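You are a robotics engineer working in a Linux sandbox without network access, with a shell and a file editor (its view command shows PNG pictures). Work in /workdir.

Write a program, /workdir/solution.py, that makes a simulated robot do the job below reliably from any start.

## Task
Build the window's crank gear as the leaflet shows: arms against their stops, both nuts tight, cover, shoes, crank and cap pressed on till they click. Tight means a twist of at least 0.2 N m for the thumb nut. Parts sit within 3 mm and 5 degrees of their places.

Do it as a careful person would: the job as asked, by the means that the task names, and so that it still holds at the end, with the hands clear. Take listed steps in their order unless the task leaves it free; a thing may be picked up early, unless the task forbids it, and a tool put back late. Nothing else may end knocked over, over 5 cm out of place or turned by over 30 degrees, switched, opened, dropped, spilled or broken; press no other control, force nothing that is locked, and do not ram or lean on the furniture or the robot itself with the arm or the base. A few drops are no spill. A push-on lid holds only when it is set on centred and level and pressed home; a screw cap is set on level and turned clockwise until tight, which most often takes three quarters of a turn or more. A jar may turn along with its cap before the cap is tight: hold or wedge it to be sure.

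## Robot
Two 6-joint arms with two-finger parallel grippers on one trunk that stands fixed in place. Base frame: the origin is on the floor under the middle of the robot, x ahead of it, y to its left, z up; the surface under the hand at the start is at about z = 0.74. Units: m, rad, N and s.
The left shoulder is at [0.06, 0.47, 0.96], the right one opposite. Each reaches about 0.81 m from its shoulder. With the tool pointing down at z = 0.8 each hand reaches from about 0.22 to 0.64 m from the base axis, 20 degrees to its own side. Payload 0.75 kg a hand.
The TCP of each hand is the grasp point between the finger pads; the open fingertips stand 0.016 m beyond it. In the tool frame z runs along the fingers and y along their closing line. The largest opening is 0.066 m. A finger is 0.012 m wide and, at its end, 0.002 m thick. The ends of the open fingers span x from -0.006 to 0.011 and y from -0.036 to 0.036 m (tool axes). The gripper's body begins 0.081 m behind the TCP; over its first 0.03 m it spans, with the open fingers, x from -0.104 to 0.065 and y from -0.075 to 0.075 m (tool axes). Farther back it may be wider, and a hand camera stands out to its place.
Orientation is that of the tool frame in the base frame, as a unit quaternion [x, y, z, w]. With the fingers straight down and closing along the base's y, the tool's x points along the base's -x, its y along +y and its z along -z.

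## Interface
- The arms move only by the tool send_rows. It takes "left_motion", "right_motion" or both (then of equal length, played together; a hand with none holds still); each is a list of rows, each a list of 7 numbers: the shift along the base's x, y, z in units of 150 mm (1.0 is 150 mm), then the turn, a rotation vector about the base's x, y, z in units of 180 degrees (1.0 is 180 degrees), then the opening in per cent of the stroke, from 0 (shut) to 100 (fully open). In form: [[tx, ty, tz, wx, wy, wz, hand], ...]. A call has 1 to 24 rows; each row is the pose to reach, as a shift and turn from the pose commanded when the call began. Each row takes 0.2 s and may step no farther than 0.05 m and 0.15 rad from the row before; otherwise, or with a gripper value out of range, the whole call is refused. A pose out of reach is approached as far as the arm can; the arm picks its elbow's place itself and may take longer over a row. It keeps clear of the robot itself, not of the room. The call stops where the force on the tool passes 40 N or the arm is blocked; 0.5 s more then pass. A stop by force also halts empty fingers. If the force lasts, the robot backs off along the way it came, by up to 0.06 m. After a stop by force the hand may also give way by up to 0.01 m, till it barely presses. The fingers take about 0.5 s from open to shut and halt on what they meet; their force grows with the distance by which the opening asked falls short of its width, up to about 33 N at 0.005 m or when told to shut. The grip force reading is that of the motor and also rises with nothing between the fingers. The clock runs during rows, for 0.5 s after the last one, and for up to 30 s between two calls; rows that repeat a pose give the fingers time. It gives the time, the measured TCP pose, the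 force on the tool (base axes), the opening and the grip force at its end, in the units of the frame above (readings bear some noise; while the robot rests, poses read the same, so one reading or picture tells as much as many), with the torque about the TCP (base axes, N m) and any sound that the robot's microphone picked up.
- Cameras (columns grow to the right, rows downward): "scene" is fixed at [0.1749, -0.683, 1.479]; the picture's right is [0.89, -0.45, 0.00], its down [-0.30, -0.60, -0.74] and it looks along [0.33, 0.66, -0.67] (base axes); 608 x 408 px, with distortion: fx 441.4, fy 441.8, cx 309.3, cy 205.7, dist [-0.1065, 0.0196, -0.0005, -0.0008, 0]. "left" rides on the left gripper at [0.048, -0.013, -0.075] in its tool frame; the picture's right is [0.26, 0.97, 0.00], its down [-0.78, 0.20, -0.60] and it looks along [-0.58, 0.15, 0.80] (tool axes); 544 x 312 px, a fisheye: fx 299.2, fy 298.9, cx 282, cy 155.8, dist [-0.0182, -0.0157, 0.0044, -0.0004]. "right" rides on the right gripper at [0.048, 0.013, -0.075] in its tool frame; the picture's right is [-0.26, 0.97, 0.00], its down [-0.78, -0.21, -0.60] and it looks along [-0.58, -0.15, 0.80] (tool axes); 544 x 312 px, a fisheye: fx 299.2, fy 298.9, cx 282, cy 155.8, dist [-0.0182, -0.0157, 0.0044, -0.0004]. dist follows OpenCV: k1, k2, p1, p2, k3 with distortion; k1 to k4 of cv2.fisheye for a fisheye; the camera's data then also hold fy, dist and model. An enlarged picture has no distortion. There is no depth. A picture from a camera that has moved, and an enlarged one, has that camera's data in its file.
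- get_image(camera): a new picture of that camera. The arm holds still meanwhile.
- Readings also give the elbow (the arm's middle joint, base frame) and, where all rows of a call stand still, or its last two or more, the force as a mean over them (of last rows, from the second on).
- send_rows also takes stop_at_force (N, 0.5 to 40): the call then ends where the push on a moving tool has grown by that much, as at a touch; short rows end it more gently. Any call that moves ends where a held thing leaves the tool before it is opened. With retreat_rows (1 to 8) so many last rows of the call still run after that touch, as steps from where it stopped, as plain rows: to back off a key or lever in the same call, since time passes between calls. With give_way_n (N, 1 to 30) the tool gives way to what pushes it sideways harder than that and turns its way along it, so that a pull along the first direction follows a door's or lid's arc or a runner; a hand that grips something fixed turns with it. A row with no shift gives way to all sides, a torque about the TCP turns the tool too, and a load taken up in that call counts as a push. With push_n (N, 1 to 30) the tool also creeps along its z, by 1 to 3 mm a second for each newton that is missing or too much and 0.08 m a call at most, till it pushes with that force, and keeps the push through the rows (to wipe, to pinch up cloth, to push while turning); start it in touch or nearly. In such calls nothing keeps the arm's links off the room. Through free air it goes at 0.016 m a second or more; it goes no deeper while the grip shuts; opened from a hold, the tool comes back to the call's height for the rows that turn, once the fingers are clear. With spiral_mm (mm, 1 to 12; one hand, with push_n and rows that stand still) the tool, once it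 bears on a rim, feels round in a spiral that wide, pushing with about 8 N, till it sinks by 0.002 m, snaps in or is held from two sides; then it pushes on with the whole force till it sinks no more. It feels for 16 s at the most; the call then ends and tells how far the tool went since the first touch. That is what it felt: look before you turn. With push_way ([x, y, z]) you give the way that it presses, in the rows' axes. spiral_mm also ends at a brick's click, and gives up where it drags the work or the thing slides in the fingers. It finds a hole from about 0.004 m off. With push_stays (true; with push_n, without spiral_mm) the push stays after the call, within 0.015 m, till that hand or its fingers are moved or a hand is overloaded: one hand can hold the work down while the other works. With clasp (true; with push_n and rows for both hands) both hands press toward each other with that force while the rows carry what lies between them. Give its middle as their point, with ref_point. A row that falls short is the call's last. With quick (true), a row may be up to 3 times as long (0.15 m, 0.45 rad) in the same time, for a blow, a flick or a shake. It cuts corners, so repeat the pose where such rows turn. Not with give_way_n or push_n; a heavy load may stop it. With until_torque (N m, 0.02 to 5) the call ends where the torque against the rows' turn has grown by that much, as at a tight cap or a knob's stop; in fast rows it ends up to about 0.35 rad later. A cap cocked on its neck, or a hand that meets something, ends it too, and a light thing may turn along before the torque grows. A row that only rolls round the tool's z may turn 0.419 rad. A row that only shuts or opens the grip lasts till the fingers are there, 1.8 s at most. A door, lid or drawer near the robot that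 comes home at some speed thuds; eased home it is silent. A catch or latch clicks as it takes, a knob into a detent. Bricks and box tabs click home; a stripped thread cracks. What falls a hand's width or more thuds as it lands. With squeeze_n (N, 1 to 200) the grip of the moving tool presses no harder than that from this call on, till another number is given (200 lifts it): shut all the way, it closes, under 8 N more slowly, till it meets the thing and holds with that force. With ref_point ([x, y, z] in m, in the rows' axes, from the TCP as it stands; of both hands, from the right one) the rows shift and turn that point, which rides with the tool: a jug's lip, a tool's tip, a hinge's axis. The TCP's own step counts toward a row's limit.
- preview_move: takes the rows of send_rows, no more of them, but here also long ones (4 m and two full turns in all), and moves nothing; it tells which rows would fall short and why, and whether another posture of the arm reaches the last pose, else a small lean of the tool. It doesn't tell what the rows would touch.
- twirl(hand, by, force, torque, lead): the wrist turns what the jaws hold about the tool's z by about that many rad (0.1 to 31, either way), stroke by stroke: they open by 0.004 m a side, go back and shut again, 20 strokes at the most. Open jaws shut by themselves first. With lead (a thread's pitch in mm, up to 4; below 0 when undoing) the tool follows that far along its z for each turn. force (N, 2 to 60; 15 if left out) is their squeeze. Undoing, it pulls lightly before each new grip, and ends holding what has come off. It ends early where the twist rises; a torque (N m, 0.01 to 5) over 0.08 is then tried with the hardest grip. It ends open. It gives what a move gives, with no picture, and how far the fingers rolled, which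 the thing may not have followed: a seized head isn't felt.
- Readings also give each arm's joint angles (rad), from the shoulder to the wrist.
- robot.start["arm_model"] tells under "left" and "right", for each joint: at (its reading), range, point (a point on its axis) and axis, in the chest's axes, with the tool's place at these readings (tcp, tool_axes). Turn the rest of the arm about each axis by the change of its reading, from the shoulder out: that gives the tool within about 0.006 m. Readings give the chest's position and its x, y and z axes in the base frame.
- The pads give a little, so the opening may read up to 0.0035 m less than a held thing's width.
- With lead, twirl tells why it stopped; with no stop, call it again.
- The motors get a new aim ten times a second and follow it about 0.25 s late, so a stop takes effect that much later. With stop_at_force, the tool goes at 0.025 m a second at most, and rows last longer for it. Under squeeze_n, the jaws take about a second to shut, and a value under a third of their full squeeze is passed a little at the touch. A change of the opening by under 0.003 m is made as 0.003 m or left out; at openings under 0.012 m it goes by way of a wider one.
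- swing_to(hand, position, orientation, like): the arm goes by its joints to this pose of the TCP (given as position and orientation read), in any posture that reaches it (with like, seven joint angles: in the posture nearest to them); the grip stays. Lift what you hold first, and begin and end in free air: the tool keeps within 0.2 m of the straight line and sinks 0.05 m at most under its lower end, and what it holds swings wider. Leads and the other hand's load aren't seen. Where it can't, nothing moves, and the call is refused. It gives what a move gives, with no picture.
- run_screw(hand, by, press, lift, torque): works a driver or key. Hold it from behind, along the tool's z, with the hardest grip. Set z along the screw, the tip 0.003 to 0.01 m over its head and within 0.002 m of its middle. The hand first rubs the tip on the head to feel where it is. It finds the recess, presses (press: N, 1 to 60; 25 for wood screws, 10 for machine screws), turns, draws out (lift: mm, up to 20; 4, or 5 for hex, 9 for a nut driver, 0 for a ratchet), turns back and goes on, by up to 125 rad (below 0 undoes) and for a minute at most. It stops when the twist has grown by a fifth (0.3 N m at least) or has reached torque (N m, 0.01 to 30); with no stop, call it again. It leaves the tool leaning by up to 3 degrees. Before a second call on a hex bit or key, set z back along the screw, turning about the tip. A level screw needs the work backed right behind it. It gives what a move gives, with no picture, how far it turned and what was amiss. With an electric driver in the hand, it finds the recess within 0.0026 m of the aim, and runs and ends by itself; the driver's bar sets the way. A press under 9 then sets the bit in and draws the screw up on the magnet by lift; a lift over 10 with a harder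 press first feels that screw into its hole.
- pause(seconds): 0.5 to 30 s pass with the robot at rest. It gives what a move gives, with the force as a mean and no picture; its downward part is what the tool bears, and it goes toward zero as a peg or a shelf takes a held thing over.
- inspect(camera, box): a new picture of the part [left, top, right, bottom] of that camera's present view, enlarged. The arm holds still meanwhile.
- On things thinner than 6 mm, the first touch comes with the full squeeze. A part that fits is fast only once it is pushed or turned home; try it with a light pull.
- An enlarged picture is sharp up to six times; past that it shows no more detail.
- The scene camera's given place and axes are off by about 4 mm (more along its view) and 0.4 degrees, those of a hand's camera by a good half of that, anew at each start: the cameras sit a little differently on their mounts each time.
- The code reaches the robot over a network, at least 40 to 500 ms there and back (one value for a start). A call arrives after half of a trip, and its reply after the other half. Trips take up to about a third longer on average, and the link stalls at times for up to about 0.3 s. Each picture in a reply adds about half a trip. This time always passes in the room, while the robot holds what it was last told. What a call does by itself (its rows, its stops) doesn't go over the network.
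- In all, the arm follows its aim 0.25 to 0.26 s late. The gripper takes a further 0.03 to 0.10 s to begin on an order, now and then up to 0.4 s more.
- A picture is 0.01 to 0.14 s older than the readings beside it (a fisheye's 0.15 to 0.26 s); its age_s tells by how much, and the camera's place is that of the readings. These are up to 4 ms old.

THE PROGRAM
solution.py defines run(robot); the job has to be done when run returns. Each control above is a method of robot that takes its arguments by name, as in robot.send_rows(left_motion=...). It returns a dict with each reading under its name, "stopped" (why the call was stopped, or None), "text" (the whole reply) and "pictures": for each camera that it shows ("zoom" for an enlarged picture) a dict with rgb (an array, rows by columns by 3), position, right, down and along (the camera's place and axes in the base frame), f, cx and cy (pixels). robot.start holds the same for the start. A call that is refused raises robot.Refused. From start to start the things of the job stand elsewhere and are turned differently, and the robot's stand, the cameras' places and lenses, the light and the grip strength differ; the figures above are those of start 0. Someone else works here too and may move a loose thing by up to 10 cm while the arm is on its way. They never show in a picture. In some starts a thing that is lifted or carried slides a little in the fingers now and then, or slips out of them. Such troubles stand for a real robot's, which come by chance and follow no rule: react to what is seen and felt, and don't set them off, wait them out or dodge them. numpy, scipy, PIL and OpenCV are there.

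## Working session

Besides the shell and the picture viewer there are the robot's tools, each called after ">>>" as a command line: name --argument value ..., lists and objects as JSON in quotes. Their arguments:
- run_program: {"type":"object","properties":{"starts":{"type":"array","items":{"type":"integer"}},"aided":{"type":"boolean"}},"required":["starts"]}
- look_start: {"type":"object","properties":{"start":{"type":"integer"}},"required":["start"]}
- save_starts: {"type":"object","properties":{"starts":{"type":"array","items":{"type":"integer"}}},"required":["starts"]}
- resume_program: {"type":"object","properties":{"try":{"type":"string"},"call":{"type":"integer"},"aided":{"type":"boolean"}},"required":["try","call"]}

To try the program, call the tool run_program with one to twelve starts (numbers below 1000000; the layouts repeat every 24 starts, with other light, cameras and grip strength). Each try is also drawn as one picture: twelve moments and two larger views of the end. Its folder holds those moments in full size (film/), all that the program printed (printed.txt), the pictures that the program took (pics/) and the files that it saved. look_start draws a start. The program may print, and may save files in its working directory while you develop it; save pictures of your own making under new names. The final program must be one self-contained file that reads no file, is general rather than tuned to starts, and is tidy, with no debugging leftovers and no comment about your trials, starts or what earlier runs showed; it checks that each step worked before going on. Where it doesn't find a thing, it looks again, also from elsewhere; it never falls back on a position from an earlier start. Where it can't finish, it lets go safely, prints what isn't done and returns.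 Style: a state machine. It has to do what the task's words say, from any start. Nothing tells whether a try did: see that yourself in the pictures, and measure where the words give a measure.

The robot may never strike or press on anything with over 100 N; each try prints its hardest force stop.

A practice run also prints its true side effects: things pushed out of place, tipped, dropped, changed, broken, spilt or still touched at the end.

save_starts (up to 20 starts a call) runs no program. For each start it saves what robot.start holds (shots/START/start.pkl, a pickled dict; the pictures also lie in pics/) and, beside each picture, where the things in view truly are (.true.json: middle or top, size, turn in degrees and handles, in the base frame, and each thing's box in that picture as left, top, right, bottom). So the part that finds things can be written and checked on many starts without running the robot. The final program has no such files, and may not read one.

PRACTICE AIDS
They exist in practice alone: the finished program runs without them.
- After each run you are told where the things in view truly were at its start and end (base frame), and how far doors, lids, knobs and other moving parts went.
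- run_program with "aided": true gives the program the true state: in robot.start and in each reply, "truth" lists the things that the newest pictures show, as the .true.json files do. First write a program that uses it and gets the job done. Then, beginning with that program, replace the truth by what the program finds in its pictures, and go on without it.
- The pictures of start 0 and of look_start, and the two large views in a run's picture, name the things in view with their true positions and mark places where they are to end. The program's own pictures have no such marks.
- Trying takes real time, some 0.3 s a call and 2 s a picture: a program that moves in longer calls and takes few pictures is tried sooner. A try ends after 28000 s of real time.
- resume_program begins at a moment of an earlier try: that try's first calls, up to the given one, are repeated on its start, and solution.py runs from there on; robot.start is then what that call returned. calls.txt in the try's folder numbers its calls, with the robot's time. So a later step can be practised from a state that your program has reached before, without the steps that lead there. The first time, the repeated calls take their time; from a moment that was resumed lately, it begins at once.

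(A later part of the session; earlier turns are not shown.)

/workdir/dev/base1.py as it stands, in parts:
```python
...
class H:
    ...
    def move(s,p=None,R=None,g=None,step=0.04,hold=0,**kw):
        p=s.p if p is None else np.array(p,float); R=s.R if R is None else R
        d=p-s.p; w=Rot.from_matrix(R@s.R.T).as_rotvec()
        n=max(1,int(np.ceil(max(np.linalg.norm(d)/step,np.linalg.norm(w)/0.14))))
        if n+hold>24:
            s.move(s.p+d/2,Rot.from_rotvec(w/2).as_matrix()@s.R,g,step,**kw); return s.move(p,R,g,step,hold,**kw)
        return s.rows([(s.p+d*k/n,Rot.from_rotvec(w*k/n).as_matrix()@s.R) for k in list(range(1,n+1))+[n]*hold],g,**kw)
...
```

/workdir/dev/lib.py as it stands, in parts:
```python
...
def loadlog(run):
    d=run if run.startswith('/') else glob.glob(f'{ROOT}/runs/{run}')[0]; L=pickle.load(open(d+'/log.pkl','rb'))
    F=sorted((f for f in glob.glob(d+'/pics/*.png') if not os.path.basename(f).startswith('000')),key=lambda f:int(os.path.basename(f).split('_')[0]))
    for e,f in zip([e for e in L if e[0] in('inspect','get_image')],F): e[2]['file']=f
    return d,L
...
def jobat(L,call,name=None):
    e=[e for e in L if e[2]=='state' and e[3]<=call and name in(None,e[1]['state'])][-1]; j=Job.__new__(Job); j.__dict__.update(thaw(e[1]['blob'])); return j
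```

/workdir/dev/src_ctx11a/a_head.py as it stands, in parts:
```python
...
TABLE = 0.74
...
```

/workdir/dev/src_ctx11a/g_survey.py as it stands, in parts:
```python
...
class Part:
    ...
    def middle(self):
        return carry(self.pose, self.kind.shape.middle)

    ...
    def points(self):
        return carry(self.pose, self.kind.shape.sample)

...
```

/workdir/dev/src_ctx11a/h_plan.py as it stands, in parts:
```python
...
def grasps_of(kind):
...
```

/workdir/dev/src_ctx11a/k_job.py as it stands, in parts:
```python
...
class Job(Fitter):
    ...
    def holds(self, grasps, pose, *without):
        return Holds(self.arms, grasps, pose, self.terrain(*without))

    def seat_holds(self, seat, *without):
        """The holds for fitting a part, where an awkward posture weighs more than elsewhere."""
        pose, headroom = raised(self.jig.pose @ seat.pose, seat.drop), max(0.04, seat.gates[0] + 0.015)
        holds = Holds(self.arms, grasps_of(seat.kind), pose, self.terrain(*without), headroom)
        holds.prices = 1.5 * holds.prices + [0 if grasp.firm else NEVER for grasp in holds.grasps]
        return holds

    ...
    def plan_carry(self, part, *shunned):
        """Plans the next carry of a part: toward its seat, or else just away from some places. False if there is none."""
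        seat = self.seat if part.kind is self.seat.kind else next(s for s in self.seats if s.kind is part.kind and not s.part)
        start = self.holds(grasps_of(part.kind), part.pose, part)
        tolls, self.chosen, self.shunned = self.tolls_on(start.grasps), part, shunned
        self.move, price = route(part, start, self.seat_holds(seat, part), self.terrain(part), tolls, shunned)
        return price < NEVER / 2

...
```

>>> run_program --starts '[72,73,74,75,76,77,78,79,80,81,82,83]' --aided true

```text
start 72: the program ran to its end; ended at 729 s after 367 calls; force stops 0; side effects: none; picture: runs/025_start72/film.png
truly, at the start (base frame, m): pivot bushing middle [0.626, 0.18, 0.749], turned 168.0 degrees; toothed window arm middle [0.328, -0.254, 0.746], turned -95.0 degrees; spacer ring middle [0.632, -0.302, 0.744], turned -59.0 degrees; pivot bushing middle [0.451, -0.109, 0.749], turned 104.0 degrees; toothed window arm middle [0.455, -0.262, 0.746], turned -77.0 degrees; spacer ring middle [0.406, -0.116, 0.744], turned -100.0 degrees; bronze foot bearing middle [0.423, 0.126, 0.746], turned 40.0 degrees; pinion spindle middle [0.632, 0.024, 0.776], turned -155.0 degrees; gear top plate middle [0.316, 0.164, 0.748], turned -114.0 degrees; spindle collar middle [0.417, 0.205, 0.747], turned -23.0 degrees; track shoe middle [0.644, -0.164, 0.746], turned -63.0 degrees; thumb nut middle [0.434, 0.022, 0.747], turned 13.0 degrees; track shoe middle [0.704, -0.32, 0.746], turned 6.0 degrees; thumb nut middle [0.475, -0.021, 0.747], turned 173.0 degrees; gear cover middle [0.323, -0.061, 0.752], turned -86.0 degrees; spare window crank middle [0.471, 0.209, 0.755], turned -103.0 degrees
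truly, at the end (base frame, m): pivot bushing middle [0.553, -0.015, 0.771], turned 124.0 degrees; toothed window arm middle [0.553, 0.031, 0.77], turned 90.0 degrees; spacer ring middle [0.553, -0.015, 0.776], turned 1.0 degrees; pivot bushing middle [0.553, -0.063, 0.771], turned 66.0 degrees; toothed window arm middle [0.553, -0.109, 0.77], turned -91.0 degrees; spacer ring middle [0.406, -0.116, 0.744], turned -100.0 degrees; bronze foot bearing middle [0.517, -0.018, 0.758], turned 45.0 degrees; pinion spindle middle [0.632, 0.024, 0.776], turned -155.0 degrees; gear top plate middle [0.316, 0.164, 0.748], turned -114.0 degrees; spindle collar middle [0.417, 0.205, 0.747], turned -23.0 degrees; track shoe middle [0.644, -0.164, 0.746], turned -63.0 degrees; thumb nut middle [0.434, 0.022, 0.747], turned 13.0 degrees; track shoe middle [0.704, -0.32, 0.746], turned 6.0 degrees; thumb nut middle [0.475, -0.021, 0.747], turned 173.0 degrees; gear cover middle [0.323, -0.061, 0.752], turned -86.0 degrees; spare window crank middle [0.471, 0.209, 0.755], turned -103.0 degrees
there is no way to take the spacer ring to its place
there is no way to take the spacer ring to its place
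there is no way to take the spacer ring to its place
there is no way to take the spacer ring to its place
there is no way to take the spacer ring to its place
there is no way to take the spacer ring to its place
there is no way to take the spacer ring to its place
there is no way to take the spacer ring to its place
Not done: spacer ring, spindle, top plate, thumb nut, thumb nut, collar, cover, shoe, shoe, crank, cap

start 73: the program ran to its end; ended at 2283 s after 1167 calls; force stops 0; side effects: none; picture: runs/025_start73/film.png
truly, at the start (base frame, m): pivot bushing middle [0.477, 0.291, 0.749], turned 118.0 degrees; toothed window arm middle [0.316, -0.133, 0.746], turned 91.0 degrees; spacer ring middle [0.493, -0.177, 0.744], turned 129.0 degrees; pivot bushing middle [0.404, 0.203, 0.749], turned -125.0 degrees; toothed window arm middle [0.406, -0.133, 0.746], turned -95.0 degrees; spacer ring middle [0.362, -0.244, 0.744], turned -11.0 degrees; bronze foot bearing middle [0.268, 0.089, 0.746], turned -43.0 degrees; pinion spindle middle [0.632, 0.358, 0.776], turned -4.0 degrees; gear top plate middle [0.313, 0.271, 0.748], turned -85.0 degrees; spindle collar middle [0.628, 0.076, 0.747], turned 141.0 degrees; track shoe middle [0.468, -0.124, 0.746], turned 8.0 degrees; thumb nut middle [0.424, 0.062, 0.747], turned 138.0 degrees; track shoe middle [0.614, -0.21, 0.746], turned -53.0 degrees; thumb nut middle [0.454, 0.128, 0.747], turned 3.0 degrees; gear cover middle [0.357, 0.045, 0.752], turned -89.0 degrees; spare window crank middle [0.402, 0.325, 0.75], turned -104.0 degrees
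truly, at the end (base frame, m): toothed window arm middle [0.553, 0.132, 0.77], turned 91.0 degrees; toothed window arm middle [0.553, -0.009, 0.77], turned -90.0 degrees; gear top plate middle [0.531, 0.061, 0.789], turned -90.0 degrees; track shoe middle [0.552, 0.196, 0.774], turned 107.0 degrees; track shoe middle [0.553, -0.073, 0.774], turned 31.0 degrees; gear cover middle [0.528, 0.061, 0.798], turned -91.0 degrees; spare window crank middle [0.531, 0.056, 0.83], turned -60.0 degrees; crank cap middle [0.517, 0.08, 0.836], turned -98.0 degrees; blue bottle collar middle [0.34, 0.644, 0.75], turned -90.0 degrees; yellow bottle hood middle [0.34, 0.549, 0.764], turned -90.0 degrees; slotted basket lid middle [0.355, -0.579, 0.751], turned -88.0 degrees; bottle nipple middle [0.435, 0.649, 0.758], turned -90.0 degrees
the top plate does not go in
The crank gear is built.

start 74: the program ran to its end; ended at 2409 s after 1161 calls; force stops 0; side effects: none; picture: runs/025_start74/film.png
truly, at the start (base frame, m): pivot bushing middle [0.516, 0.252, 0.749], turned -15.0 degrees; toothed window arm middle [0.324, -0.281, 0.746], turned -93.0 degrees; spacer ring middle [0.699, -0.353, 0.744], turned -105.0 degrees; pivot bushing middle [0.418, -0.046, 0.749], turned 79.0 degrees; toothed window arm middle [0.414, -0.211, 0.746], turned -81.0 degrees; spacer ring middle [0.55, -0.291, 0.744], turned -8.0 degrees; bronze foot bearing middle [0.27, -0.07, 0.746], turned 52.0 degrees; pinion spindle middle [0.57, 0.15, 0.776], turned 177.0 degrees; gear top plate middle [0.321, 0.179, 0.748], turned -96.0 degrees; spindle collar middle [0.488, 0.164, 0.747], turned 6.0 degrees; track shoe middle [0.606, -0.207, 0.746], turned 58.0 degrees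; thumb nut middle [0.423, 0.002, 0.747], turned -122.0 degrees; track shoe middle [0.702, -0.274, 0.746], turned 49.0 degrees; thumb nut middle [0.428, -0.093, 0.747], turned -40.0 degrees; gear cover middle [0.328, -0.049, 0.752], turned -90.0 degrees; spare window crank middle [0.431, 0.232, 0.75], turned -89.0 degrees
truly, at the end (base frame, m): toothed window arm middle [0.553, 0.032, 0.77], turned 91.0 degrees; toothed window arm middle [0.553, -0.11, 0.77], turned -91.0 degrees; pinion spindle middle [0.518, -0.019, 0.79], turned 165.0 degrees; gear top plate middle [0.53, -0.038, 0.789], turned -91.0 degrees; track shoe middle [0.552, -0.173, 0.774], turned 117.0 degrees; track shoe middle [0.552, 0.096, 0.774], turned 44.0 degrees; gear cover middle [0.528, -0.039, 0.799], turned -91.0 degrees; spare window crank middle [0.533, -0.045, 0.83], turned -60.0 degrees; crank cap middle [0.519, -0.021, 0.836], turned -92.0 degrees; slotted basket lid middle [0.355, -0.679, 0.751], turned -88.0 degrees; blue bottle collar middle [0.34, 0.544, 0.75], turned -90.0 degrees; slotted basket lid middle [0.361, -0.552, 0.751], turned -93.0 degrees
what the right hand held has slipped out
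The crank gear is built.

start 75: the program ran to its end; ended at 2403 s after 1115 calls; force stops 0; side effects: none; picture: runs/025_start75/film.png
truly, at the start (base frame, m): pivot bushing middle [0.617, 0.155, 0.749], turned 74.0 degrees; toothed window arm middle [0.304, -0.221, 0.746], turned -89.0 degrees; spacer ring middle [0.608, -0.215, 0.744], turned 150.0 degrees; pivot bushing middle [0.439, -0.047, 0.749], turned 120.0 degrees; toothed window arm middle [0.441, -0.217, 0.746], turned -63.0 degrees; spacer ring middle [0.601, -0.337, 0.744], turned -22.0 degrees; bronze foot bearing middle [0.459, -0.106, 0.746], turned 157.0 degrees; pinion spindle middle [0.642, 0.105, 0.776], turned 120.0 degrees; gear top plate middle [0.367, 0.111, 0.748], turned 1.0 degrees; spindle collar middle [0.477, 0.178, 0.747], turned 60.0 degrees; track shoe middle [0.565, -0.291, 0.746], turned 121.0 degrees; thumb nut middle [0.408, 0.011, 0.747], turned -24.0 degrees; track shoe middle [0.649, -0.337, 0.746], turned 80.0 degrees; thumb nut middle [0.403, -0.108, 0.747], turned -79.0 degrees; gear cover middle [0.326, -0.032, 0.752], turned -89.0 degrees; spare window crank middle [0.433, 0.239, 0.75], turned 19.0 degrees
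truly, at the end (base frame, m): toothed window arm middle [0.553, 0.033, 0.77], turned 91.0 degrees; toothed window arm middle [0.553, -0.11, 0.77], turned -91.0 degrees; pinion spindle middle [0.517, -0.019, 0.79], turned 117.0 degrees; gear top plate middle [0.531, -0.039, 0.789], turned -90.0 degrees; track shoe middle [0.552, -0.174, 0.774], turned 64.0 degrees; track shoe middle [0.552, 0.096, 0.774], turned -132.0 degrees; gear cover middle [0.528, -0.039, 0.798], turned -89.0 degrees; spare window crank middle [0.533, -0.045, 0.829], turned -59.0 degrees; crank cap middle [0.519, -0.021, 0.836], turned 67.0 degrees; slotted basket lid middle [0.355, -0.679, 0.751], turned -88.0 degrees; blue bottle collar middle [0.34, 0.544, 0.75], turned -90.0 degrees; slotted basket lid middle [0.361, -0.552, 0.751], turned -93.0 degrees
what the left hand held has slipped out
there is no way to take the cap to its place
The crank gear is built.

start 76: the program ran to its end; ended at 1958 s after 891 calls; force stops 0; side effects: none; picture: runs/025_start76/film.png
truly, at the start (base frame, m): pivot bushing middle [0.388, -0.007, 0.749], turned -136.0 degrees; toothed window arm middle [0.323, -0.287, 0.746], turned -86.0 degrees; spacer ring middle [0.678, -0.279, 0.744], turned 118.0 degrees; pivot bushing middle [0.433, 0.002, 0.749], turned 16.0 degrees; toothed window arm middle [0.436, -0.286, 0.746], turned -93.0 degrees; spacer ring middle [0.266, -0.114, 0.744], turned -93.0 degrees; bronze foot bearing middle [0.394, -0.137, 0.746], turned 120.0 degrees; pinion spindle middle [0.458, 0.195, 0.776], turned 43.0 degrees; gear top plate middle [0.36, 0.177, 0.748], turned -90.0 degrees; spindle collar middle [0.436, -0.134, 0.747], turned -57.0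 degrees; track shoe middle [0.564, -0.278, 0.746], turned -117.0 degrees; thumb nut middle [0.421, -0.069, 0.747], turned 4.0 degrees; track shoe middle [0.686, -0.35, 0.746], turned -63.0 degrees; thumb nut middle [0.478, -0.081, 0.747], turned -46.0 degrees; gear cover middle [0.328, -0.099, 0.752], turned -90.0 degrees; spare window crank middle [0.422, 0.118, 0.755], turned -86.0 degrees
truly, at the end (base frame, m): toothed window arm middle [0.553, -0.161, 0.77], turned -91.0 degrees; toothed window arm middle [0.553, -0.018, 0.77], turned 91.0 degrees; gear top plate middle [0.53, -0.088, 0.789], turned -90.0 degrees; track shoe middle [0.552, -0.224, 0.774], turned -141.0 degrees; track shoe middle [0.552, 0.046, 0.774], turned -61.0 degrees; gear cover middle [0.528, -0.089, 0.798], turned -89.0 degrees; spare window crank middle [0.532, -0.093, 0.83], turned -58.0 degrees; crank cap middle [0.517, -0.07, 0.836], turned -133.0 degrees; slotted basket lid middle [0.355, -0.729, 0.751], turned -88.0 degrees; slotted basket lid middle [0.361, -0.602, 0.751], turned -93.0 degrees
The crank gear is built.

start 77: the program ran to its end; ended at 2418 s after 1072 calls; force stops 0; side effects: none; picture: runs/025_start77/film.png
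truly, at the start (base frame, m): pivot bushing middle [0.493, 0.277, 0.749], turned -70.0 degrees; toothed window arm middle [0.364, -0.164, 0.746], turned -78.0 degrees; spacer ring middle [0.465, -0.054, 0.744], turned 41.0 degrees; pivot bushing middle [0.63, 0.254, 0.749], turned 17.0 degrees; toothed window arm middle [0.455, -0.168, 0.746], turned -95.0 degrees; spacer ring middle [0.649, -0.193, 0.744], turned -177.0 degrees; bronze foot bearing middle [0.501, 0.126, 0.746], turned 169.0 degrees; pinion spindle middle [0.662, 0.041, 0.776], turned -174.0 degrees; gear top plate middle [0.378, 0.251, 0.748], turned -92.0 degrees; spindle collar middle [0.458, 0.079, 0.747], turned 130.0 degrees; track shoe middle [0.668, -0.109, 0.746], turned 91.0 degrees; thumb nut middle [0.499, 0.172, 0.747], turned -26.0 degrees; track shoe middle [0.585, -0.189, 0.746], turned 170.0 degrees; thumb nut middle [0.508, 0.005, 0.747], turned 2.0 degrees; gear cover middle [0.378, 0.039, 0.752], turned -88.0 degrees; spare window crank middle [0.422, 0.398, 0.75], turned 3.0 degrees
truly, at the end (base frame, m): toothed window arm middle [0.603, -0.01, 0.77], turned -91.0 degrees; toothed window arm middle [0.604, 0.132, 0.77], turned 91.0 degrees; gear top plate middle [0.58, 0.062, 0.789], turned -91.0 degrees; track shoe middle [0.602, -0.074, 0.774], turned 128.0 degrees; track shoe middle [0.603, 0.195, 0.774], turned -103.0 degrees; gear cover middle [0.578, 0.061, 0.798], turned -91.0 degrees; spare window crank middle [0.583, 0.055, 0.829], turned -60.0 degrees; crank cap middle [0.569, 0.079, 0.836], turned -10.0 degrees; blue bottle collar middle [0.39, 0.644, 0.75], turned -90.0 degrees; yellow bottle hood middle [0.39, 0.549, 0.764], turned -90.0 degrees
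the top plate is not where it was
The crank gear is built.

start 78: the program ran to its end; ended at 1852 s after 1009 calls; force stops 0; side effects: none; picture: runs/025_start78/film.png
truly, at the start (base frame, m): pivot bushing middle [0.395, 0.131, 0.749], turned 63.0 degrees; toothed window arm middle [0.267, -0.185, 0.746], turned -79.0 degrees; spacer ring middle [0.696, -0.248, 0.744], turned 13.0 degrees; pivot bushing middle [0.334, 0.185, 0.749], turned -96.0 degrees; toothed window arm middle [0.391, -0.138, 0.746], turned -79.0 degrees; spacer ring middle [0.513, -0.19, 0.744], turned -112.0 degrees; bronze foot bearing middle [0.582, -0.093, 0.746], turned 70.0 degrees; pinion spindle middle [0.453, 0.295, 0.776], turned 58.0 degrees; gear top plate middle [0.264, 0.193, 0.748], turned -93.0 degrees; spindle collar middle [0.434, 0.217, 0.747], turned 150.0 degrees; track shoe middle [0.587, -0.171, 0.746], turned 14.0 degrees; thumb nut middle [0.365, 0.046, 0.747], turned -103.0 degrees; track shoe middle [0.412, -0.273, 0.746], turned 149.0 degrees; thumb nut middle [0.414, -0.009, 0.747], turned -48.0 degrees; gear cover middle [0.296, 0.0, 0.752], turned -89.0 degrees; spare window crank middle [0.367, 0.265, 0.75], turned -56.0 degrees
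truly, at the end (base frame, m): toothed window arm middle [0.503, 0.082, 0.77], turned 91.0 degrees; toothed window arm middle [0.503, -0.059, 0.77], turned -91.0 degrees; gear top plate middle [0.48, 0.011, 0.789], turned -91.0 degrees; track shoe middle [0.502, -0.122, 0.774], turned 58.0 degrees; track shoe middle [0.502, 0.146, 0.774], turned -148.0 degrees; gear cover middle [0.478, 0.011, 0.798], turned -91.0 degrees; spare window crank middle [0.483, 0.006, 0.83], turned -60.0 degrees; crank cap middle [0.469, 0.03, 0.836], turned -74.0 degrees; slotted basket lid middle [0.305, -0.629, 0.751], turned -88.0 degrees; yellow bottle hood middle [0.29, 0.499, 0.764], turned -90.0 degrees; basket handle middle [0.47, -0.76, 0.813], turned 0.0 degrees
The crank gear is built.

start 79: the program ran to its end; ended at 1063 s after 395 calls; force stops 0; side effects: none; picture: runs/025_start79/film.png
truly, at the start (base frame, m): pivot bushing middle [0.389, 0.245, 0.749], turned -11.0 degrees; toothed window arm middle [0.313, -0.169, 0.746], turned -77.0 degrees; spacer ring middle [0.632, 0.033, 0.744], turned -107.0 degrees; pivot bushing middle [0.626, 0.12, 0.749], turned 52.0 degrees; toothed window arm middle [0.466, -0.142, 0.746], turned -51.0 degrees; spacer ring middle [0.637, -0.082, 0.744], turned -9.0 degrees; bronze foot bearing middle [0.36, 0.113, 0.746], turned 23.0 degrees; pinion spindle middle [0.634, 0.355, 0.776], turned 72.0 degrees; gear top plate middle [0.321, 0.264, 0.748], turned -87.0 degrees; spindle collar middle [0.441, 0.12, 0.747], turned 74.0 degrees; track shoe middle [0.577, -0.124, 0.746], turned 131.0 degrees; thumb nut middle [0.43, 0.066, 0.747], turned -87.0 degrees; track shoe middle [0.691, -0.208, 0.746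], turned -49.0 degrees; thumb nut middle [0.419, 0.0, 0.747], turned 64.0 degrees; gear cover middle [0.301, 0.058, 0.752], turned -87.0 degrees; spare window crank middle [0.53, 0.247, 0.75], turned 2.0 degrees
truly, at the end (base frame, m): pivot bushing middle [0.553, 0.086, 0.771], turned 46.0 degrees; toothed window arm middle [0.553, 0.133, 0.77], turned 91.0 degrees; spacer ring middle [0.632, 0.033, 0.744], turned -107.0 degrees; pivot bushing middle [0.553, 0.037, 0.771], turned 34.0 degrees; toothed window arm middle [0.553, -0.009, 0.77], turned -91.0 degrees; spacer ring middle [0.554, 0.037, 0.776], turned -11.0 degrees; bronze foot bearing middle [0.517, 0.083, 0.758], turned 45.0 degrees; pinion spindle middle [0.634, 0.355, 0.776], turned 72.0 degrees; gear top plate middle [0.321, 0.264, 0.748], turned -87.0 degrees; spindle collar middle [0.441, 0.12, 0.747], turned 74.0 degrees; track shoe middle [0.577, -0.124, 0.746], turned 131.0 degrees; thumb nut middle [0.43, 0.066, 0.747], turned -87.0 degrees; track shoe middle [0.691, -0.208, 0.746], turned -49.0 degrees; thumb nut middle [0.419, 0.0, 0.747], turned 64.0 degrees; gear cover middle [0.301, 0.058, 0.752], turned -87.0 degrees; spare window crank middle [0.53, 0.247, 0.75], turned 2.0 degrees
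there is no way to take the spacer ring to its place
there is no way to take the spacer ring to its place
there is no way to take the spacer ring to its place
there is no way to take the spacer ring to its place
there is no way to take the spacer ring to its place
there is no way to take the spacer ring to its place
there is no way to take the spacer ring to its place
there is no way to take the spacer ring to its place
there is no way to take the spacer ring to its place
there is no way to take the spacer ring to its place
there is no way to take the spacer ring to its place
there is no way to take the spacer ring to its place
Not done: spacer ring, spindle, top plate, thumb nut, thumb nut, collar, cover, shoe, shoe, crank, cap

start 80: the program ran to its end; ended at 2139 s after 1062 calls; force stops 0; side effects: none; picture: runs/025_start80/film.png
truly, at the start (base frame, m): pivot bushing middle [0.402, 0.17, 0.749], turned -51.0 degrees; toothed window arm middle [0.308, -0.14, 0.746], turned -95.0 degrees; spacer ring middle [0.604, -0.132, 0.744], turned -104.0 degrees; pivot bushing middle [0.614, 0.131, 0.749], turned -130.0 degrees; toothed window arm middle [0.408, -0.12, 0.746], turned -93.0 degrees; spacer ring middle [0.476, -0.129, 0.744], turned -36.0 degrees; bronze foot bearing middle [0.535, -0.141, 0.746], turned 79.0 degrees; pinion spindle middle [0.511, 0.292, 0.776], turned -69.0 degrees; gear top plate middle [0.312, 0.279, 0.748], turned -95.0 degrees; spindle collar middle [0.403, 0.043, 0.747], turned 64.0 degrees; track shoe middle [0.656, -0.234, 0.746], turned -22.0 degrees; thumb nut middle [0.464, 0.068, 0.747], turned -168.0 degrees; track shoe middle [0.504, -0.2, 0.746], turned -138.0 degrees; thumb nut middle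 [0.425, -0.013, 0.747], turned 13.0 degrees; gear cover middle [0.305, 0.054, 0.752], turned -95.0 degrees; spare window crank middle [0.426, 0.261, 0.75], turned 79.0 degrees
truly, at the end (base frame, m): toothed window arm middle [0.553, 0.132, 0.77], turned 91.0 degrees; toothed window arm middle [0.553, -0.01, 0.77], turned -91.0 degrees; gear top plate middle [0.53, 0.061, 0.789], turned -90.0 degrees; track shoe middle [0.552, 0.196, 0.774], turned 100.0 degrees; track shoe middle [0.552, -0.073, 0.774], turned -65.0 degrees; gear cover middle [0.528, 0.06, 0.798], turned -91.0 degrees; spare window crank middle [0.534, 0.054, 0.83], turned -58.0 degrees; crank cap middle [0.52, 0.077, 0.837], turned -158.0 degrees; blue bottle collar middle [0.34, 0.644, 0.75], turned -90.0 degrees; yellow bottle hood middle [0.34, 0.549, 0.764], turned -90.0 degrees; slotted basket lid middle [0.355, -0.579, 0.751], turned -88.0 degrees
the bushing is not under the hand
The crank gear is built.

start 81: the program ran to its end; ended at 3229 s after 1585 calls; force stops 0; side effects: none; picture: runs/025_start81/film.png
truly, at the start (base frame, m): pivot bushing middle [0.651, 0.098, 0.749], turned 5.0 degrees; toothed window arm middle [0.328, -0.171, 0.746], turned -91.0 degrees; spacer ring middle [0.423, -0.171, 0.744], turned -63.0 degrees; pivot bushing middle [0.422, 0.216, 0.749], turned 61.0 degrees; toothed window arm middle [0.417, -0.054, 0.746], turned -91.0 degrees; spacer ring middle [0.27, 0.005, 0.744], turned 89.0 degrees; bronze foot bearing middle [0.265, -0.213, 0.746], turned -160.0 degrees; pinion spindle middle [0.622, 0.209, 0.776], turned 83.0 degrees; gear top plate middle [0.328, 0.265, 0.748], turned -104.0 degrees; spindle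 collar middle [0.522, 0.351, 0.747], turned 179.0 degrees; track shoe middle [0.639, -0.08, 0.746], turned -42.0 degrees; thumb nut middle [0.386, 0.132, 0.747], turned 83.0 degrees; track shoe middle [0.588, -0.17, 0.746], turned 171.0 degrees; thumb nut middle [0.433, 0.133, 0.747], turned -80.0 degrees; gear cover middle [0.328, 0.051, 0.752], turned -90.0 degrees; spare window crank middle [0.461, 0.276, 0.75], turned -153.0 degrees
truly, at the end (base frame, m): toothed window arm middle [0.553, 0.133, 0.77], turned 91.0 degrees; toothed window arm middle [0.553, -0.011, 0.77], turned -91.0 degrees; gear top plate middle [0.53, 0.062, 0.789], turned -90.0 degrees; track shoe middle [0.552, 0.196, 0.774], turned -45.0 degrees; track shoe middle [0.552, -0.074, 0.774], turned -153.0 degrees; gear cover middle [0.528, 0.061, 0.798], turned -91.0 degrees; spare window crank middle [0.534, 0.055, 0.829], turned -59.0 degrees; crank cap middle [0.52, 0.079, 0.836], turned -85.0 degrees; blue bottle collar middle [0.34, 0.644, 0.75], turned -90.0 degrees; yellow bottle hood middle [0.34, 0.549, 0.764], turned -90.0 degrees; slotted basket lid middle [0.355, -0.579, 0.751], turned -88.0 degrees; bottle nipple middle [0.435, 0.649, 0.758], turned -90.0 degrees
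the top plate does not go in
the top plate does not go in
the top plate is not under the hand
there is no way to take the cap to its place
there is no way to take the cap to its place
The crank gear is built.

start 82: the program ran to its end; ended at 2800 s after 1091 calls; force stops 0; side effects: none; picture: runs/025_start82/film.png
truly, at the start (base frame, m): pivot bushing middle [0.628, -0.14, 0.749], turned 133.0 degrees; toothed window arm middle [0.301, -0.233, 0.746], turned -91.0 degrees; spacer ring middle [0.596, -0.231, 0.744], turned 145.0 degrees; pivot bushing middle [0.271, 0.0, 0.749], turned 97.0 degrees; toothed window arm middle [0.408, -0.22, 0.746], turned -93.0 degrees; spacer ring middle [0.435, -0.337, 0.744], turned -95.0 degrees; bronze foot bearing middle [0.524, -0.273, 0.746], turned 80.0 degrees; pinion spindle middle [0.402, 0.031, 0.776], turned -138.0 degrees; gear top plate middle [0.331, 0.153, 0.748], turned -90.0 degrees; spindle collar middle [0.561, 0.152, 0.747], turned 115.0 degrees; track shoe middle [0.529, -0.231, 0.746], turned -13.0 degrees; thumb nut middle [0.453, 0.026, 0.747], turned -13.0 degrees; track shoe middle [0.671, -0.281, 0.746], turned -35.0 degrees; thumb nut middle [0.455, -0.075, 0.747], turned 174.0 degrees; gear cover middle [0.328, -0.049, 0.752], turned -90.0 degrees; spare window crank middle [0.465, 0.188, 0.755], turned -74.0 degrees
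truly, at the end (base frame, m): toothed window arm middle [0.553, 0.033, 0.77], turned 91.0 degrees; toothed window arm middle [0.553, -0.111, 0.77], turned -91.0 degrees; pinion spindle middle [0.516, -0.019, 0.79], turned -149.0 degrees; gear top plate middle [0.531, -0.038, 0.789], turned -90.0 degrees; track shoe middle [0.552, -0.174, 0.774], turned -39.0 degrees; track shoe middle [0.552, 0.096, 0.774], turned -3.0 degrees; gear cover middle [0.528, -0.039, 0.798], turned -90.0 degrees; spare window crank middle [0.531, -0.044, 0.83], turned -60.0 degrees; crank cap middle [0.517, -0.02, 0.836], turned -11.0 degrees; slotted basket lid middle [0.355, -0.679, 0.751], turned -88.0 degrees; blue bottle collar middle [0.34, 0.544, 0.75], turned -90.0 degrees
what the right hand held has slipped out
there is no way to take the cap to its place
the cap is not under the hand
The crank gear is built.

start 83: the program ran to its end; ended at 804 s after 411 calls; force stops 0; side effects: none; picture: runs/025_start83/film.png
truly, at the start (base frame, m): pivot bushing middle [0.64, 0.141, 0.749], turned -109.0 degrees; toothed window arm middle [0.311, -0.137, 0.746], turned -76.0 degrees; spacer ring middle [0.587, -0.13, 0.744], turned -86.0 degrees; pivot bushing middle [0.702, 0.341, 0.749], turned -127.0 degrees; toothed window arm middle [0.404, -0.146, 0.746], turned -92.0 degrees; spacer ring middle [0.634, -0.088, 0.744], turned -171.0 degrees; bronze foot bearing middle [0.5, -0.182, 0.746], turned 40.0 degrees; pinion spindle middle [0.595, 0.244, 0.776], turned 64.0 degrees; gear top plate middle [0.339, 0.305, 0.748], turned 104.0 degrees; spindle collar middle [0.626, 0.062, 0.747], turned -135.0 degrees; track shoe middle [0.516, -0.13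, 0.746], turned -83.0 degrees; thumb nut middle [0.434, 0.159, 0.747], turned -161.0 degrees; track shoe middle [0.438, -0.248, 0.746], turned 89.0 degrees; thumb nut middle [0.419, 0.007, 0.747], turned -33.0 degrees; gear cover middle [0.322, 0.048, 0.752], turned -91.0 degrees; spare window crank middle [0.457, 0.315, 0.75], turned 88.0 degrees
truly, at the end (base frame, m): pivot bushing middle [0.553, 0.037, 0.771], turned -125.0 degrees; toothed window arm middle [0.553, -0.009, 0.77], turned -90.0 degrees; spacer ring middle [0.587, -0.13, 0.744], turned -86.0 degrees; pivot bushing middle [0.553, 0.086, 0.771], turned -127.0 degrees; toothed window arm middle [0.553, 0.132, 0.77], turned 91.0 degrees; spacer ring middle [0.554, 0.037, 0.776], turned -138.0 degrees; bronze foot bearing middle [0.517, 0.081, 0.758], turned 135.0 degrees; pinion spindle middle [0.595, 0.244, 0.776], turned 64.0 degrees; gear top plate middle [0.339, 0.305, 0.748], turned 104.0 degrees; spindle collar middle [0.396, -0.039, 0.747], turned -166.0 degrees; track shoe middle [0.516, -0.13, 0.746], turned -83.0 degrees; thumb nut middle [0.434, 0.159, 0.747], turned -161.0 degrees; track shoe middle [0.444, -0.324, 0.746], turned 46.0 degrees; thumb nut middle [0.419, 0.007, 0.747], turned -33.0 degrees; gear cover middle [0.322, 0.048, 0.752], turned -91.0 degrees; spare window crank middle [0.457, 0.315, 0.75], turned 88.0 degrees
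there is no way to take the spacer ring to its place
there is no way to take the spacer ring to its place
there is no way to take the spacer ring to its place
there is no way to take the spacer ring to its place
there is no way to take the spacer ring to its place
there is no way to take the spacer ring to its place
there is no way to take the spacer ring to its place
there is no way to take the spacer ring to its place
Not done: spacer ring, spindle, top plate, thumb nut, thumb nut, collar, cover, shoe, shoe, crank, cap
```

```bash
cd /workdir/dev; cat /tmp/mc.txt | wc -l; ps aux | grep t_mc | head -3; cat why.py; for s in 72 79 83; do grep -n -E "=====|SETBACK" ../runs/025_start$s/notes.txt | cut -c1-120 | head -12; done
```

```text
52
agent    11913  0.0  0.0   4320  2700 ?        S    10:53   0:00 grep t_mc
"""why.py RUN call : belief vs truth of the loose parts of the next seat's kind, and prices"""
from see import *
def truth_at(L,call):
    out={}
    for e in L:
        if e[0]!='note' and isinstance(e[2],dict) and 'truth' in e[2] and e[3]<=call:
            for t in e[2]['truth']: out[t['name']]=(e[3],t)
    return out
if __name__=='__main__':
  for a in sys.argv[1:]:
    run,call=a.split(':'); call=int(call); d,L=loadlog(run); j=jobat(L,call,'pick')
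    seat=next(s for s in j.seats if not s.done); print('##',a,seat.kind.name,'jig',j.jig.pose[:2,3].round(3))
    for p in j.parts:
        if p.kind is seat.kind and not p.seat:
            h=j.holds(grasps_of(p.kind),p.pose,p)
            print(' belief',p.middle.round(4),'up',p.pose[:3,2].round(2),'rest',[r is p.rest for r in p.kind.rests].index(True),'hold',h.prices.min(1).round(1))
            j.seat=seat; ok=j.plan_carry(p,False); print('  route',ok,j.direct,round(j.move.price,1))
    for n,(c,t) in truth_at(L,call).items():
        if seat.kind.name.split()[-1][:4] in n: print(' true',c,{k:v for k,v in t.items() if k not in('box','size','handles')})
12:30 76s ===== kind=bearing moves=[('right', 2.5)] lean=34.98
36:72 152s ===== kind=bushing moves=[('left', 3.1)] lean=35.29
75:123 236s ===== kind=bushing moves=[('right', 2.0)] lean=23.94
117:175 320s ===== kind=toothed arm moves=[('right', 0.6), ('mat', 0)] lean=-0.17
138:202 377s ===== kind=toothed arm moves=[('left', 4.5)] lean=34.91
170:245 452s ===== kind=toothed arm moves=[('right', 1.9)] lean=23.89
199:280 508s ===== kind=spacer ring moves=[('right', 2.8)] lean=30.25
227:311 555s SETBACK text=there is no way to take the spacer ring to its place
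238:317 575s SETBACK text=there is no way to take the spacer ring to its place
254:325 601s SETBACK text=there is no way to take the spacer ring to its place
270:333 628s SETBACK text=there is no way to take the spacer ring to its place
286:341 651s SETBACK text=there is no way to take the spacer ring to its place
87:78 396s ===== kind=bearing moves=[('left', 0.2)] lean=17.17
112:108 442s ===== kind=bushing moves=[('left', 2.2)] lean=30.70
147:149 506s ===== kind=bushing moves=[('left', 2.6)] lean=17.33
178:186 575s ===== kind=toothed arm moves=[('right', 8.3)] lean=34.97
206:221 642s ===== kind=toothed arm moves=[('right', 0.4), ('mat', 0)] lean=62.3m
223:248 700s ===== kind=toothed arm moves=[('left', 1.2)] lean=29.96
249:280 750s SETBACK text=there is no way to take the spacer ring to its place
260:290 785s SETBACK text=there is no way to take the spacer ring to its place
270:296 806s SETBACK text=there is no way to take the spacer ring to its place
288:304 831s SETBACK text=there is no way to take the spacer ring to its place
304:312 855s ===== kind=spacer ring moves=[('right', 5.1)] lean=40.21
332:348 908s SETBACK text=there is no way to take the spacer ring to its place
9:31 78s ===== kind=collar moves=[('left', 2.7), ('mat', 0)] lean=35.12
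42:75 173s ===== kind=bearing moves=[('right', 4.7)] lean=40.19
84:137 277s ===== kind=bushing moves=[('left', 2.4)] lean=30.16
114:173 330s ===== kind=bushing moves=[('left', 2.5)] lean=30.19
145:209 388s ===== kind=toothed arm moves=[('left', 8.4)] lean=30.21
175:245 458s ===== kind=toothed arm moves=[('right', 0.4), ('mat', 0)] lean=-89.1m
193:273 515s ===== kind=toothed arm moves=[('left', 1.2)] lean=29.90
223:310 580s ===== kind=spacer ring moves=[('right', 4.7)] lean=40.14
260:359 655s SETBACK text=there is no way to take the spacer ring to its place
271:365 675s SETBACK text=there is no way to take the spacer ring to its place
287:373 697s SETBACK text=there is no way to take the spacer ring to its place
298:379 715s SETBACK text=there is no way to take the spacer ring to its place
```

```bash
cd /workdir/dev; cat > why.py <<'E'
"""why.py RUN call : belief vs truth of the loose parts of the next seat's kind, and prices"""
from see import *
def truth_at(L,call):
    out={}
    for e in L:
        if e[0]!='note' and isinstance(e[2],dict) and 'truth' in e[2] and e[3]<=call:
            for t in e[2]['truth']: out[t['name']]=(e[3],t)
    return out
if __name__=='__main__':
  for a in sys.argv[1:]:
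    run,call=a.split(':'); call=int(call); d,L=loadlog(run); j=jobat(L,call,'pick')
    seats=[s for s in j.seats if not s.done]; seat=seats[0]; print('##',a,seat.kind.name,'jig',j.jig.pose[:2,3].round(3))
    for s in seats:
        if s.kind is seat.kind: print(' seat',(j.jig.pose@s.pose)[:3,3].round(3),j.seat_holds(s).prices.min(1).round(1))
    for p in j.parts:
        if p.kind is seat.kind:
            h=j.holds(grasps_of(p.kind),p.pose,p)
            print(' belief',p.middle.round(4),'seated',bool(p.seat),'up',p.pose[:3,2].round(2),'rest',[r is p.rest for r in p.kind.rests].index(True),'hold',h.prices.min(1).round(1))
            if not p.seat: j.seat=seat; ok=j.plan_carry(p); print('  route',ok,round(j.move.price,1))
E
python why.py 025_start72:311 025_start79:280 025_start79:348 025_start83:359; cut -c1-170 /tmp/mc.txt | grep -v " 3/3"
```

```text
## 025_start72:311 spacer ring jig [ 0.55 -0.05]
 seat [ 0.56 -0.07  0.77] [6.  1.7]
 belief [ 0.56 -0.03  0.78] seated True up [0. 0. 1.] rest 0 hold [1.6 1.3]
 belief [ 0.42 -0.13  0.74] seated False up [-0.  0.  1.] rest 0 hold [1000.   600.8]
  route False 604.0
## 025_start79:280 spacer ring jig [0.56 0.06]
 seat [0.57 0.04 0.77] [1.8 3.7]
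 seat [0.57 0.09 0.77] [ 1.7 12.7]
 belief [0.65 0.03 0.74] seated False up [-0.  0.  1.] rest 0 hold [1000. 1000.]
  route False 1002.0
 belief [ 0.66 -0.08  0.74] seated False up [-0.    0.01  1.  ] rest 0 hold [1000. 1000.]
  route False 1002.0
## 025_start79:348 spacer ring jig [0.56 0.06]
 seat [0.57 0.09 0.77] [ 1.7 12.7]
 belief [0.65 0.04 0.74] seated False up [ 0. -0.  1.] rest 0 hold [1000. 1000.]
  route False 1002.5
 belief [0.57 0.04 0.78] seated True up [0. 0. 1.] rest 0 hold [1.2 2.4]
## 025_start83:359 spacer ring jig [0.55 0.07]
 seat [0.56 0.1  0.77] [ 1.7 10.2]
 belief [ 0.6  -0.12  0.74] seated False up [-0.01 -0.    1.  ] rest 0 hold [1000. 1000.]
  route False 1002.4
 belief [0.56 0.05 0.78] seated True up [0. 0. 1.] rest 0 hold [1.2 2.3]
('thumb nut', 2, 'front') 0/3 10s  k9 (-115,-223) hold1| k5 (225,-204) hold1| k9 (-101,-83) hold1  OK: []
('collar', 2, 'front') 0/3 17s  k9 (-115,-223) hold1| k5 (225,-204) hold1| k9 (-101,-83) hold1  OK: []
('cap', 2, 'front') 0/3 11s  k9 (-115,-223) hold1| k5 (225,-204) hold1| k9 (-101,-83) hold1  OK: []
('thumb nut', 2, 'side') 0/3 13s  k9 (163,41) hold1000| k5 (234,-36) hold1| k9 (-231,-23) hold1  OK: []
('collar', 2, 'side') 0/3 14s  k9 (163,41) hold1000| k5 (234,-36) hold2| k9 (-231,-23) hold1  OK: []
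('cap', 2, 'side') 0/3 12s  k9 (163,41) hold6| k5 (234,-36) hold1| k9 (-231,-23) hold1  OK: []
```

```bash
cd /workdir/dev; for s in 72 79 83; do grep -E "review kind=spacer|spot" ../runs/025_start$s/notes.txt | cut -c1-130 | sed -n '1,100p' | tail -22 | head -7; echo; done; cat > a_tmp.py <<'E'
from see import *
for a in '025_start72:311 025_start79:280 025_start83:359'.split():
    run,call=a.split(':'); d,L=loadlog(run); j=jobat(L,int(call),'pick')
    print(a,[(p.kind.name[-4:],round(float(p.points[:,2].min()-TABLE)*1e3,1)) for p in j.parts if not p.seat])
E
python a_tmp.py; grep -h -B3 "no way to take the cap" ../runs/025_start{75,81,82}/notes.txt | cut -c1-150
```

```text
202 377s spot score=0.72 poorest=0.70 twist=[-0.4 -0.1 0.1 2.1 -0.9 10.9] misfit=0.76 ev=[183] flip=False
202 377s review kind=spacer ring score=0.79 poorest=0.78 twist=[1.0 -1.9 -0.8 -0.8 -0.7 -0.0]
224 410s peck spot=[0.0 0.0] was=[0.1 -2.0 -0.3] now=[0.6 -1.6 -1.6] force=[-7.1 5.1 2.3]
225 412s peck spot=[0.0 0.0] was=[0.6 -1.6 -1.6] now=[1.8 0.3 -1.1] force=[-11.8 7.8 2.2]
231 422s peck spot=[0.0 0.0] was=[-0.5 -1.4 -1.2] now=[0.6 -1.3 -2.5] force=[2.4 -1.2 0.0]
245 452s spot score=0.66 poorest=0.59 twist=[0.6 0.5 -0.1 0.7 -0.5 -1.2] misfit=0.31 ev=[155] flip=False
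267 485s peck spot=[0.0 0.0] was=[-1.6 2.1 -4.0] now=[0.2 1.5 -3.3] force=[-1.1 -1.3 1.1]

270 734s peck spot=[0.0 0.0] was=[-2.0 -1.2 1.0] now=[-1.7 -1.0 -3.6] force=[-1.6 1.7 0.9]
290 785s spot score=0.78 poorest=0.76 twist=[0.1 -0.0 -0.3 0.0 -3.0 0.0] misfit=0.40 ev=[106] flip=False
296 806s spot score=0.76 poorest=0.73 twist=[-0.9 0.7 -1.3 0.1 0.9 0.0] misfit=0.63 ev=[101] flip=False
300 818s review kind=spacer ring score=0.80 poorest=0.77 twist=[1.4 1.1 -0.2 0.8 -0.3 0.0]
302 827s spot score=0.81 poorest=0.79 twist=[0.6 1.7 -0.3 -0.1 0.3 -0.0] misfit=0.68 ev=[110] flip=False
304 831s spot score=0.76 poorest=0.75 twist=[-0.4 -1.6 -0.5 0.5 -2.2 0.0] misfit=0.45 ev=[102] flip=False
304 831s review kind=spacer ring score=0.81 poorest=0.79 twist=[-0.1 0.2 -0.1 -0.2 1.1 0.0]

209 388s spot score=0.64 poorest=0.61 twist=[2.0 1.9 -0.0 1.4 0.5 -3.0] misfit=0.68 ev=[147] flip=False
231 423s peck spot=[0.0 0.0] was=[-1.4 0.2 -0.0] now=[-1.1 -0.5 -2.9] force=[1.1 -0.5 1.6]
245 458s spot score=0.63 poorest=0.57 twist=[-0.2 0.5 -0.1 0.2 -0.1 -6.5] misfit=0.58 ev=[142] flip=False
273 515s spot score=0.74 poorest=0.67 twist=[0.6 0.9 -0.2 0.9 1.6 -7.8] misfit=0.29 ev=[197] flip=False
295 548s peck spot=[0.0 0.0] was=[-1.1 -0.6 -0.6] now=[-1.0 -0.8 -3.6] force=[-2.7 0.4 1.2]
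310 580s spot score=0.74 poorest=0.72 twist=[-0.9 0.8 -1.6 0.1 -1.1 0.0] misfit=0.31 ev=[93] flip=False
310 580s review kind=spacer ring score=0.76 poorest=0.74 twist=[-0.4 0.0 -0.5 -0.1 -1.4 -0.0]

025_start72:311 [('over', -0.3), ('late', -0.2), ('rank', 0.4), ('ndle', 0.3), ('llar', 0.1), ('shoe', -1.4), (' nut', 0.1), ('shoe', 0.3), ('ring', -2.1), (' nut', -0.4), ('cap', 0.6)]
025_start79:280 [('rank', -1.3), ('llar', -0.1), (' nut', 0.8), (' nut', 1.1), ('shoe', 0.4), ('ring', -1.6), ('ring', -1.9), ('cap', -0.8), ('shoe', -1.4), ('late', 0.6), ('ndle', 0.4), ('over', 0.6)]
025_start83:359 [('over', -0.4), ('late', 0.1), ('rank', 0.5), ('ndle', 0.2), ('llar', 0.3), (' nut', 0.3), ('shoe', -0.8), ('ring', -1.6), ('cap', -0.0), (' nut', 0.1), ('shoe', 0.0)]
994 2035s spot score=0.65 poorest=0.44 twist=[15.4 2.2 -1.9 -35.9 -7.1 -49.4] misfit=0.65 ev=[22, 27] flip=True
994 @choose
994 @pick
994 2035s SETBACK text=there is no way to take the cap to its place
--
1506 3024s align kind=shoe turn=10.6m seen=True
1506 @choose
1506 @pick
1506 3024s SETBACK text=there is no way to take the cap to its place
--
1514 3071s spot score=0.67 poorest=0.62 twist=[0.5 -1.9 -0.5 1.0 2.8 -0.0] misfit=0.40 ev=[29, 25] flip=False
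1514 @choose
1514 @pick
1514 3071s SETBACK text=there is no way to take the cap to its place
--
1002 2148s align kind=shoe turn=9.5m seen=True
1002 @choose
1002 @pick
1002 2148s SETBACK text=there is no way to take the cap to its place
```

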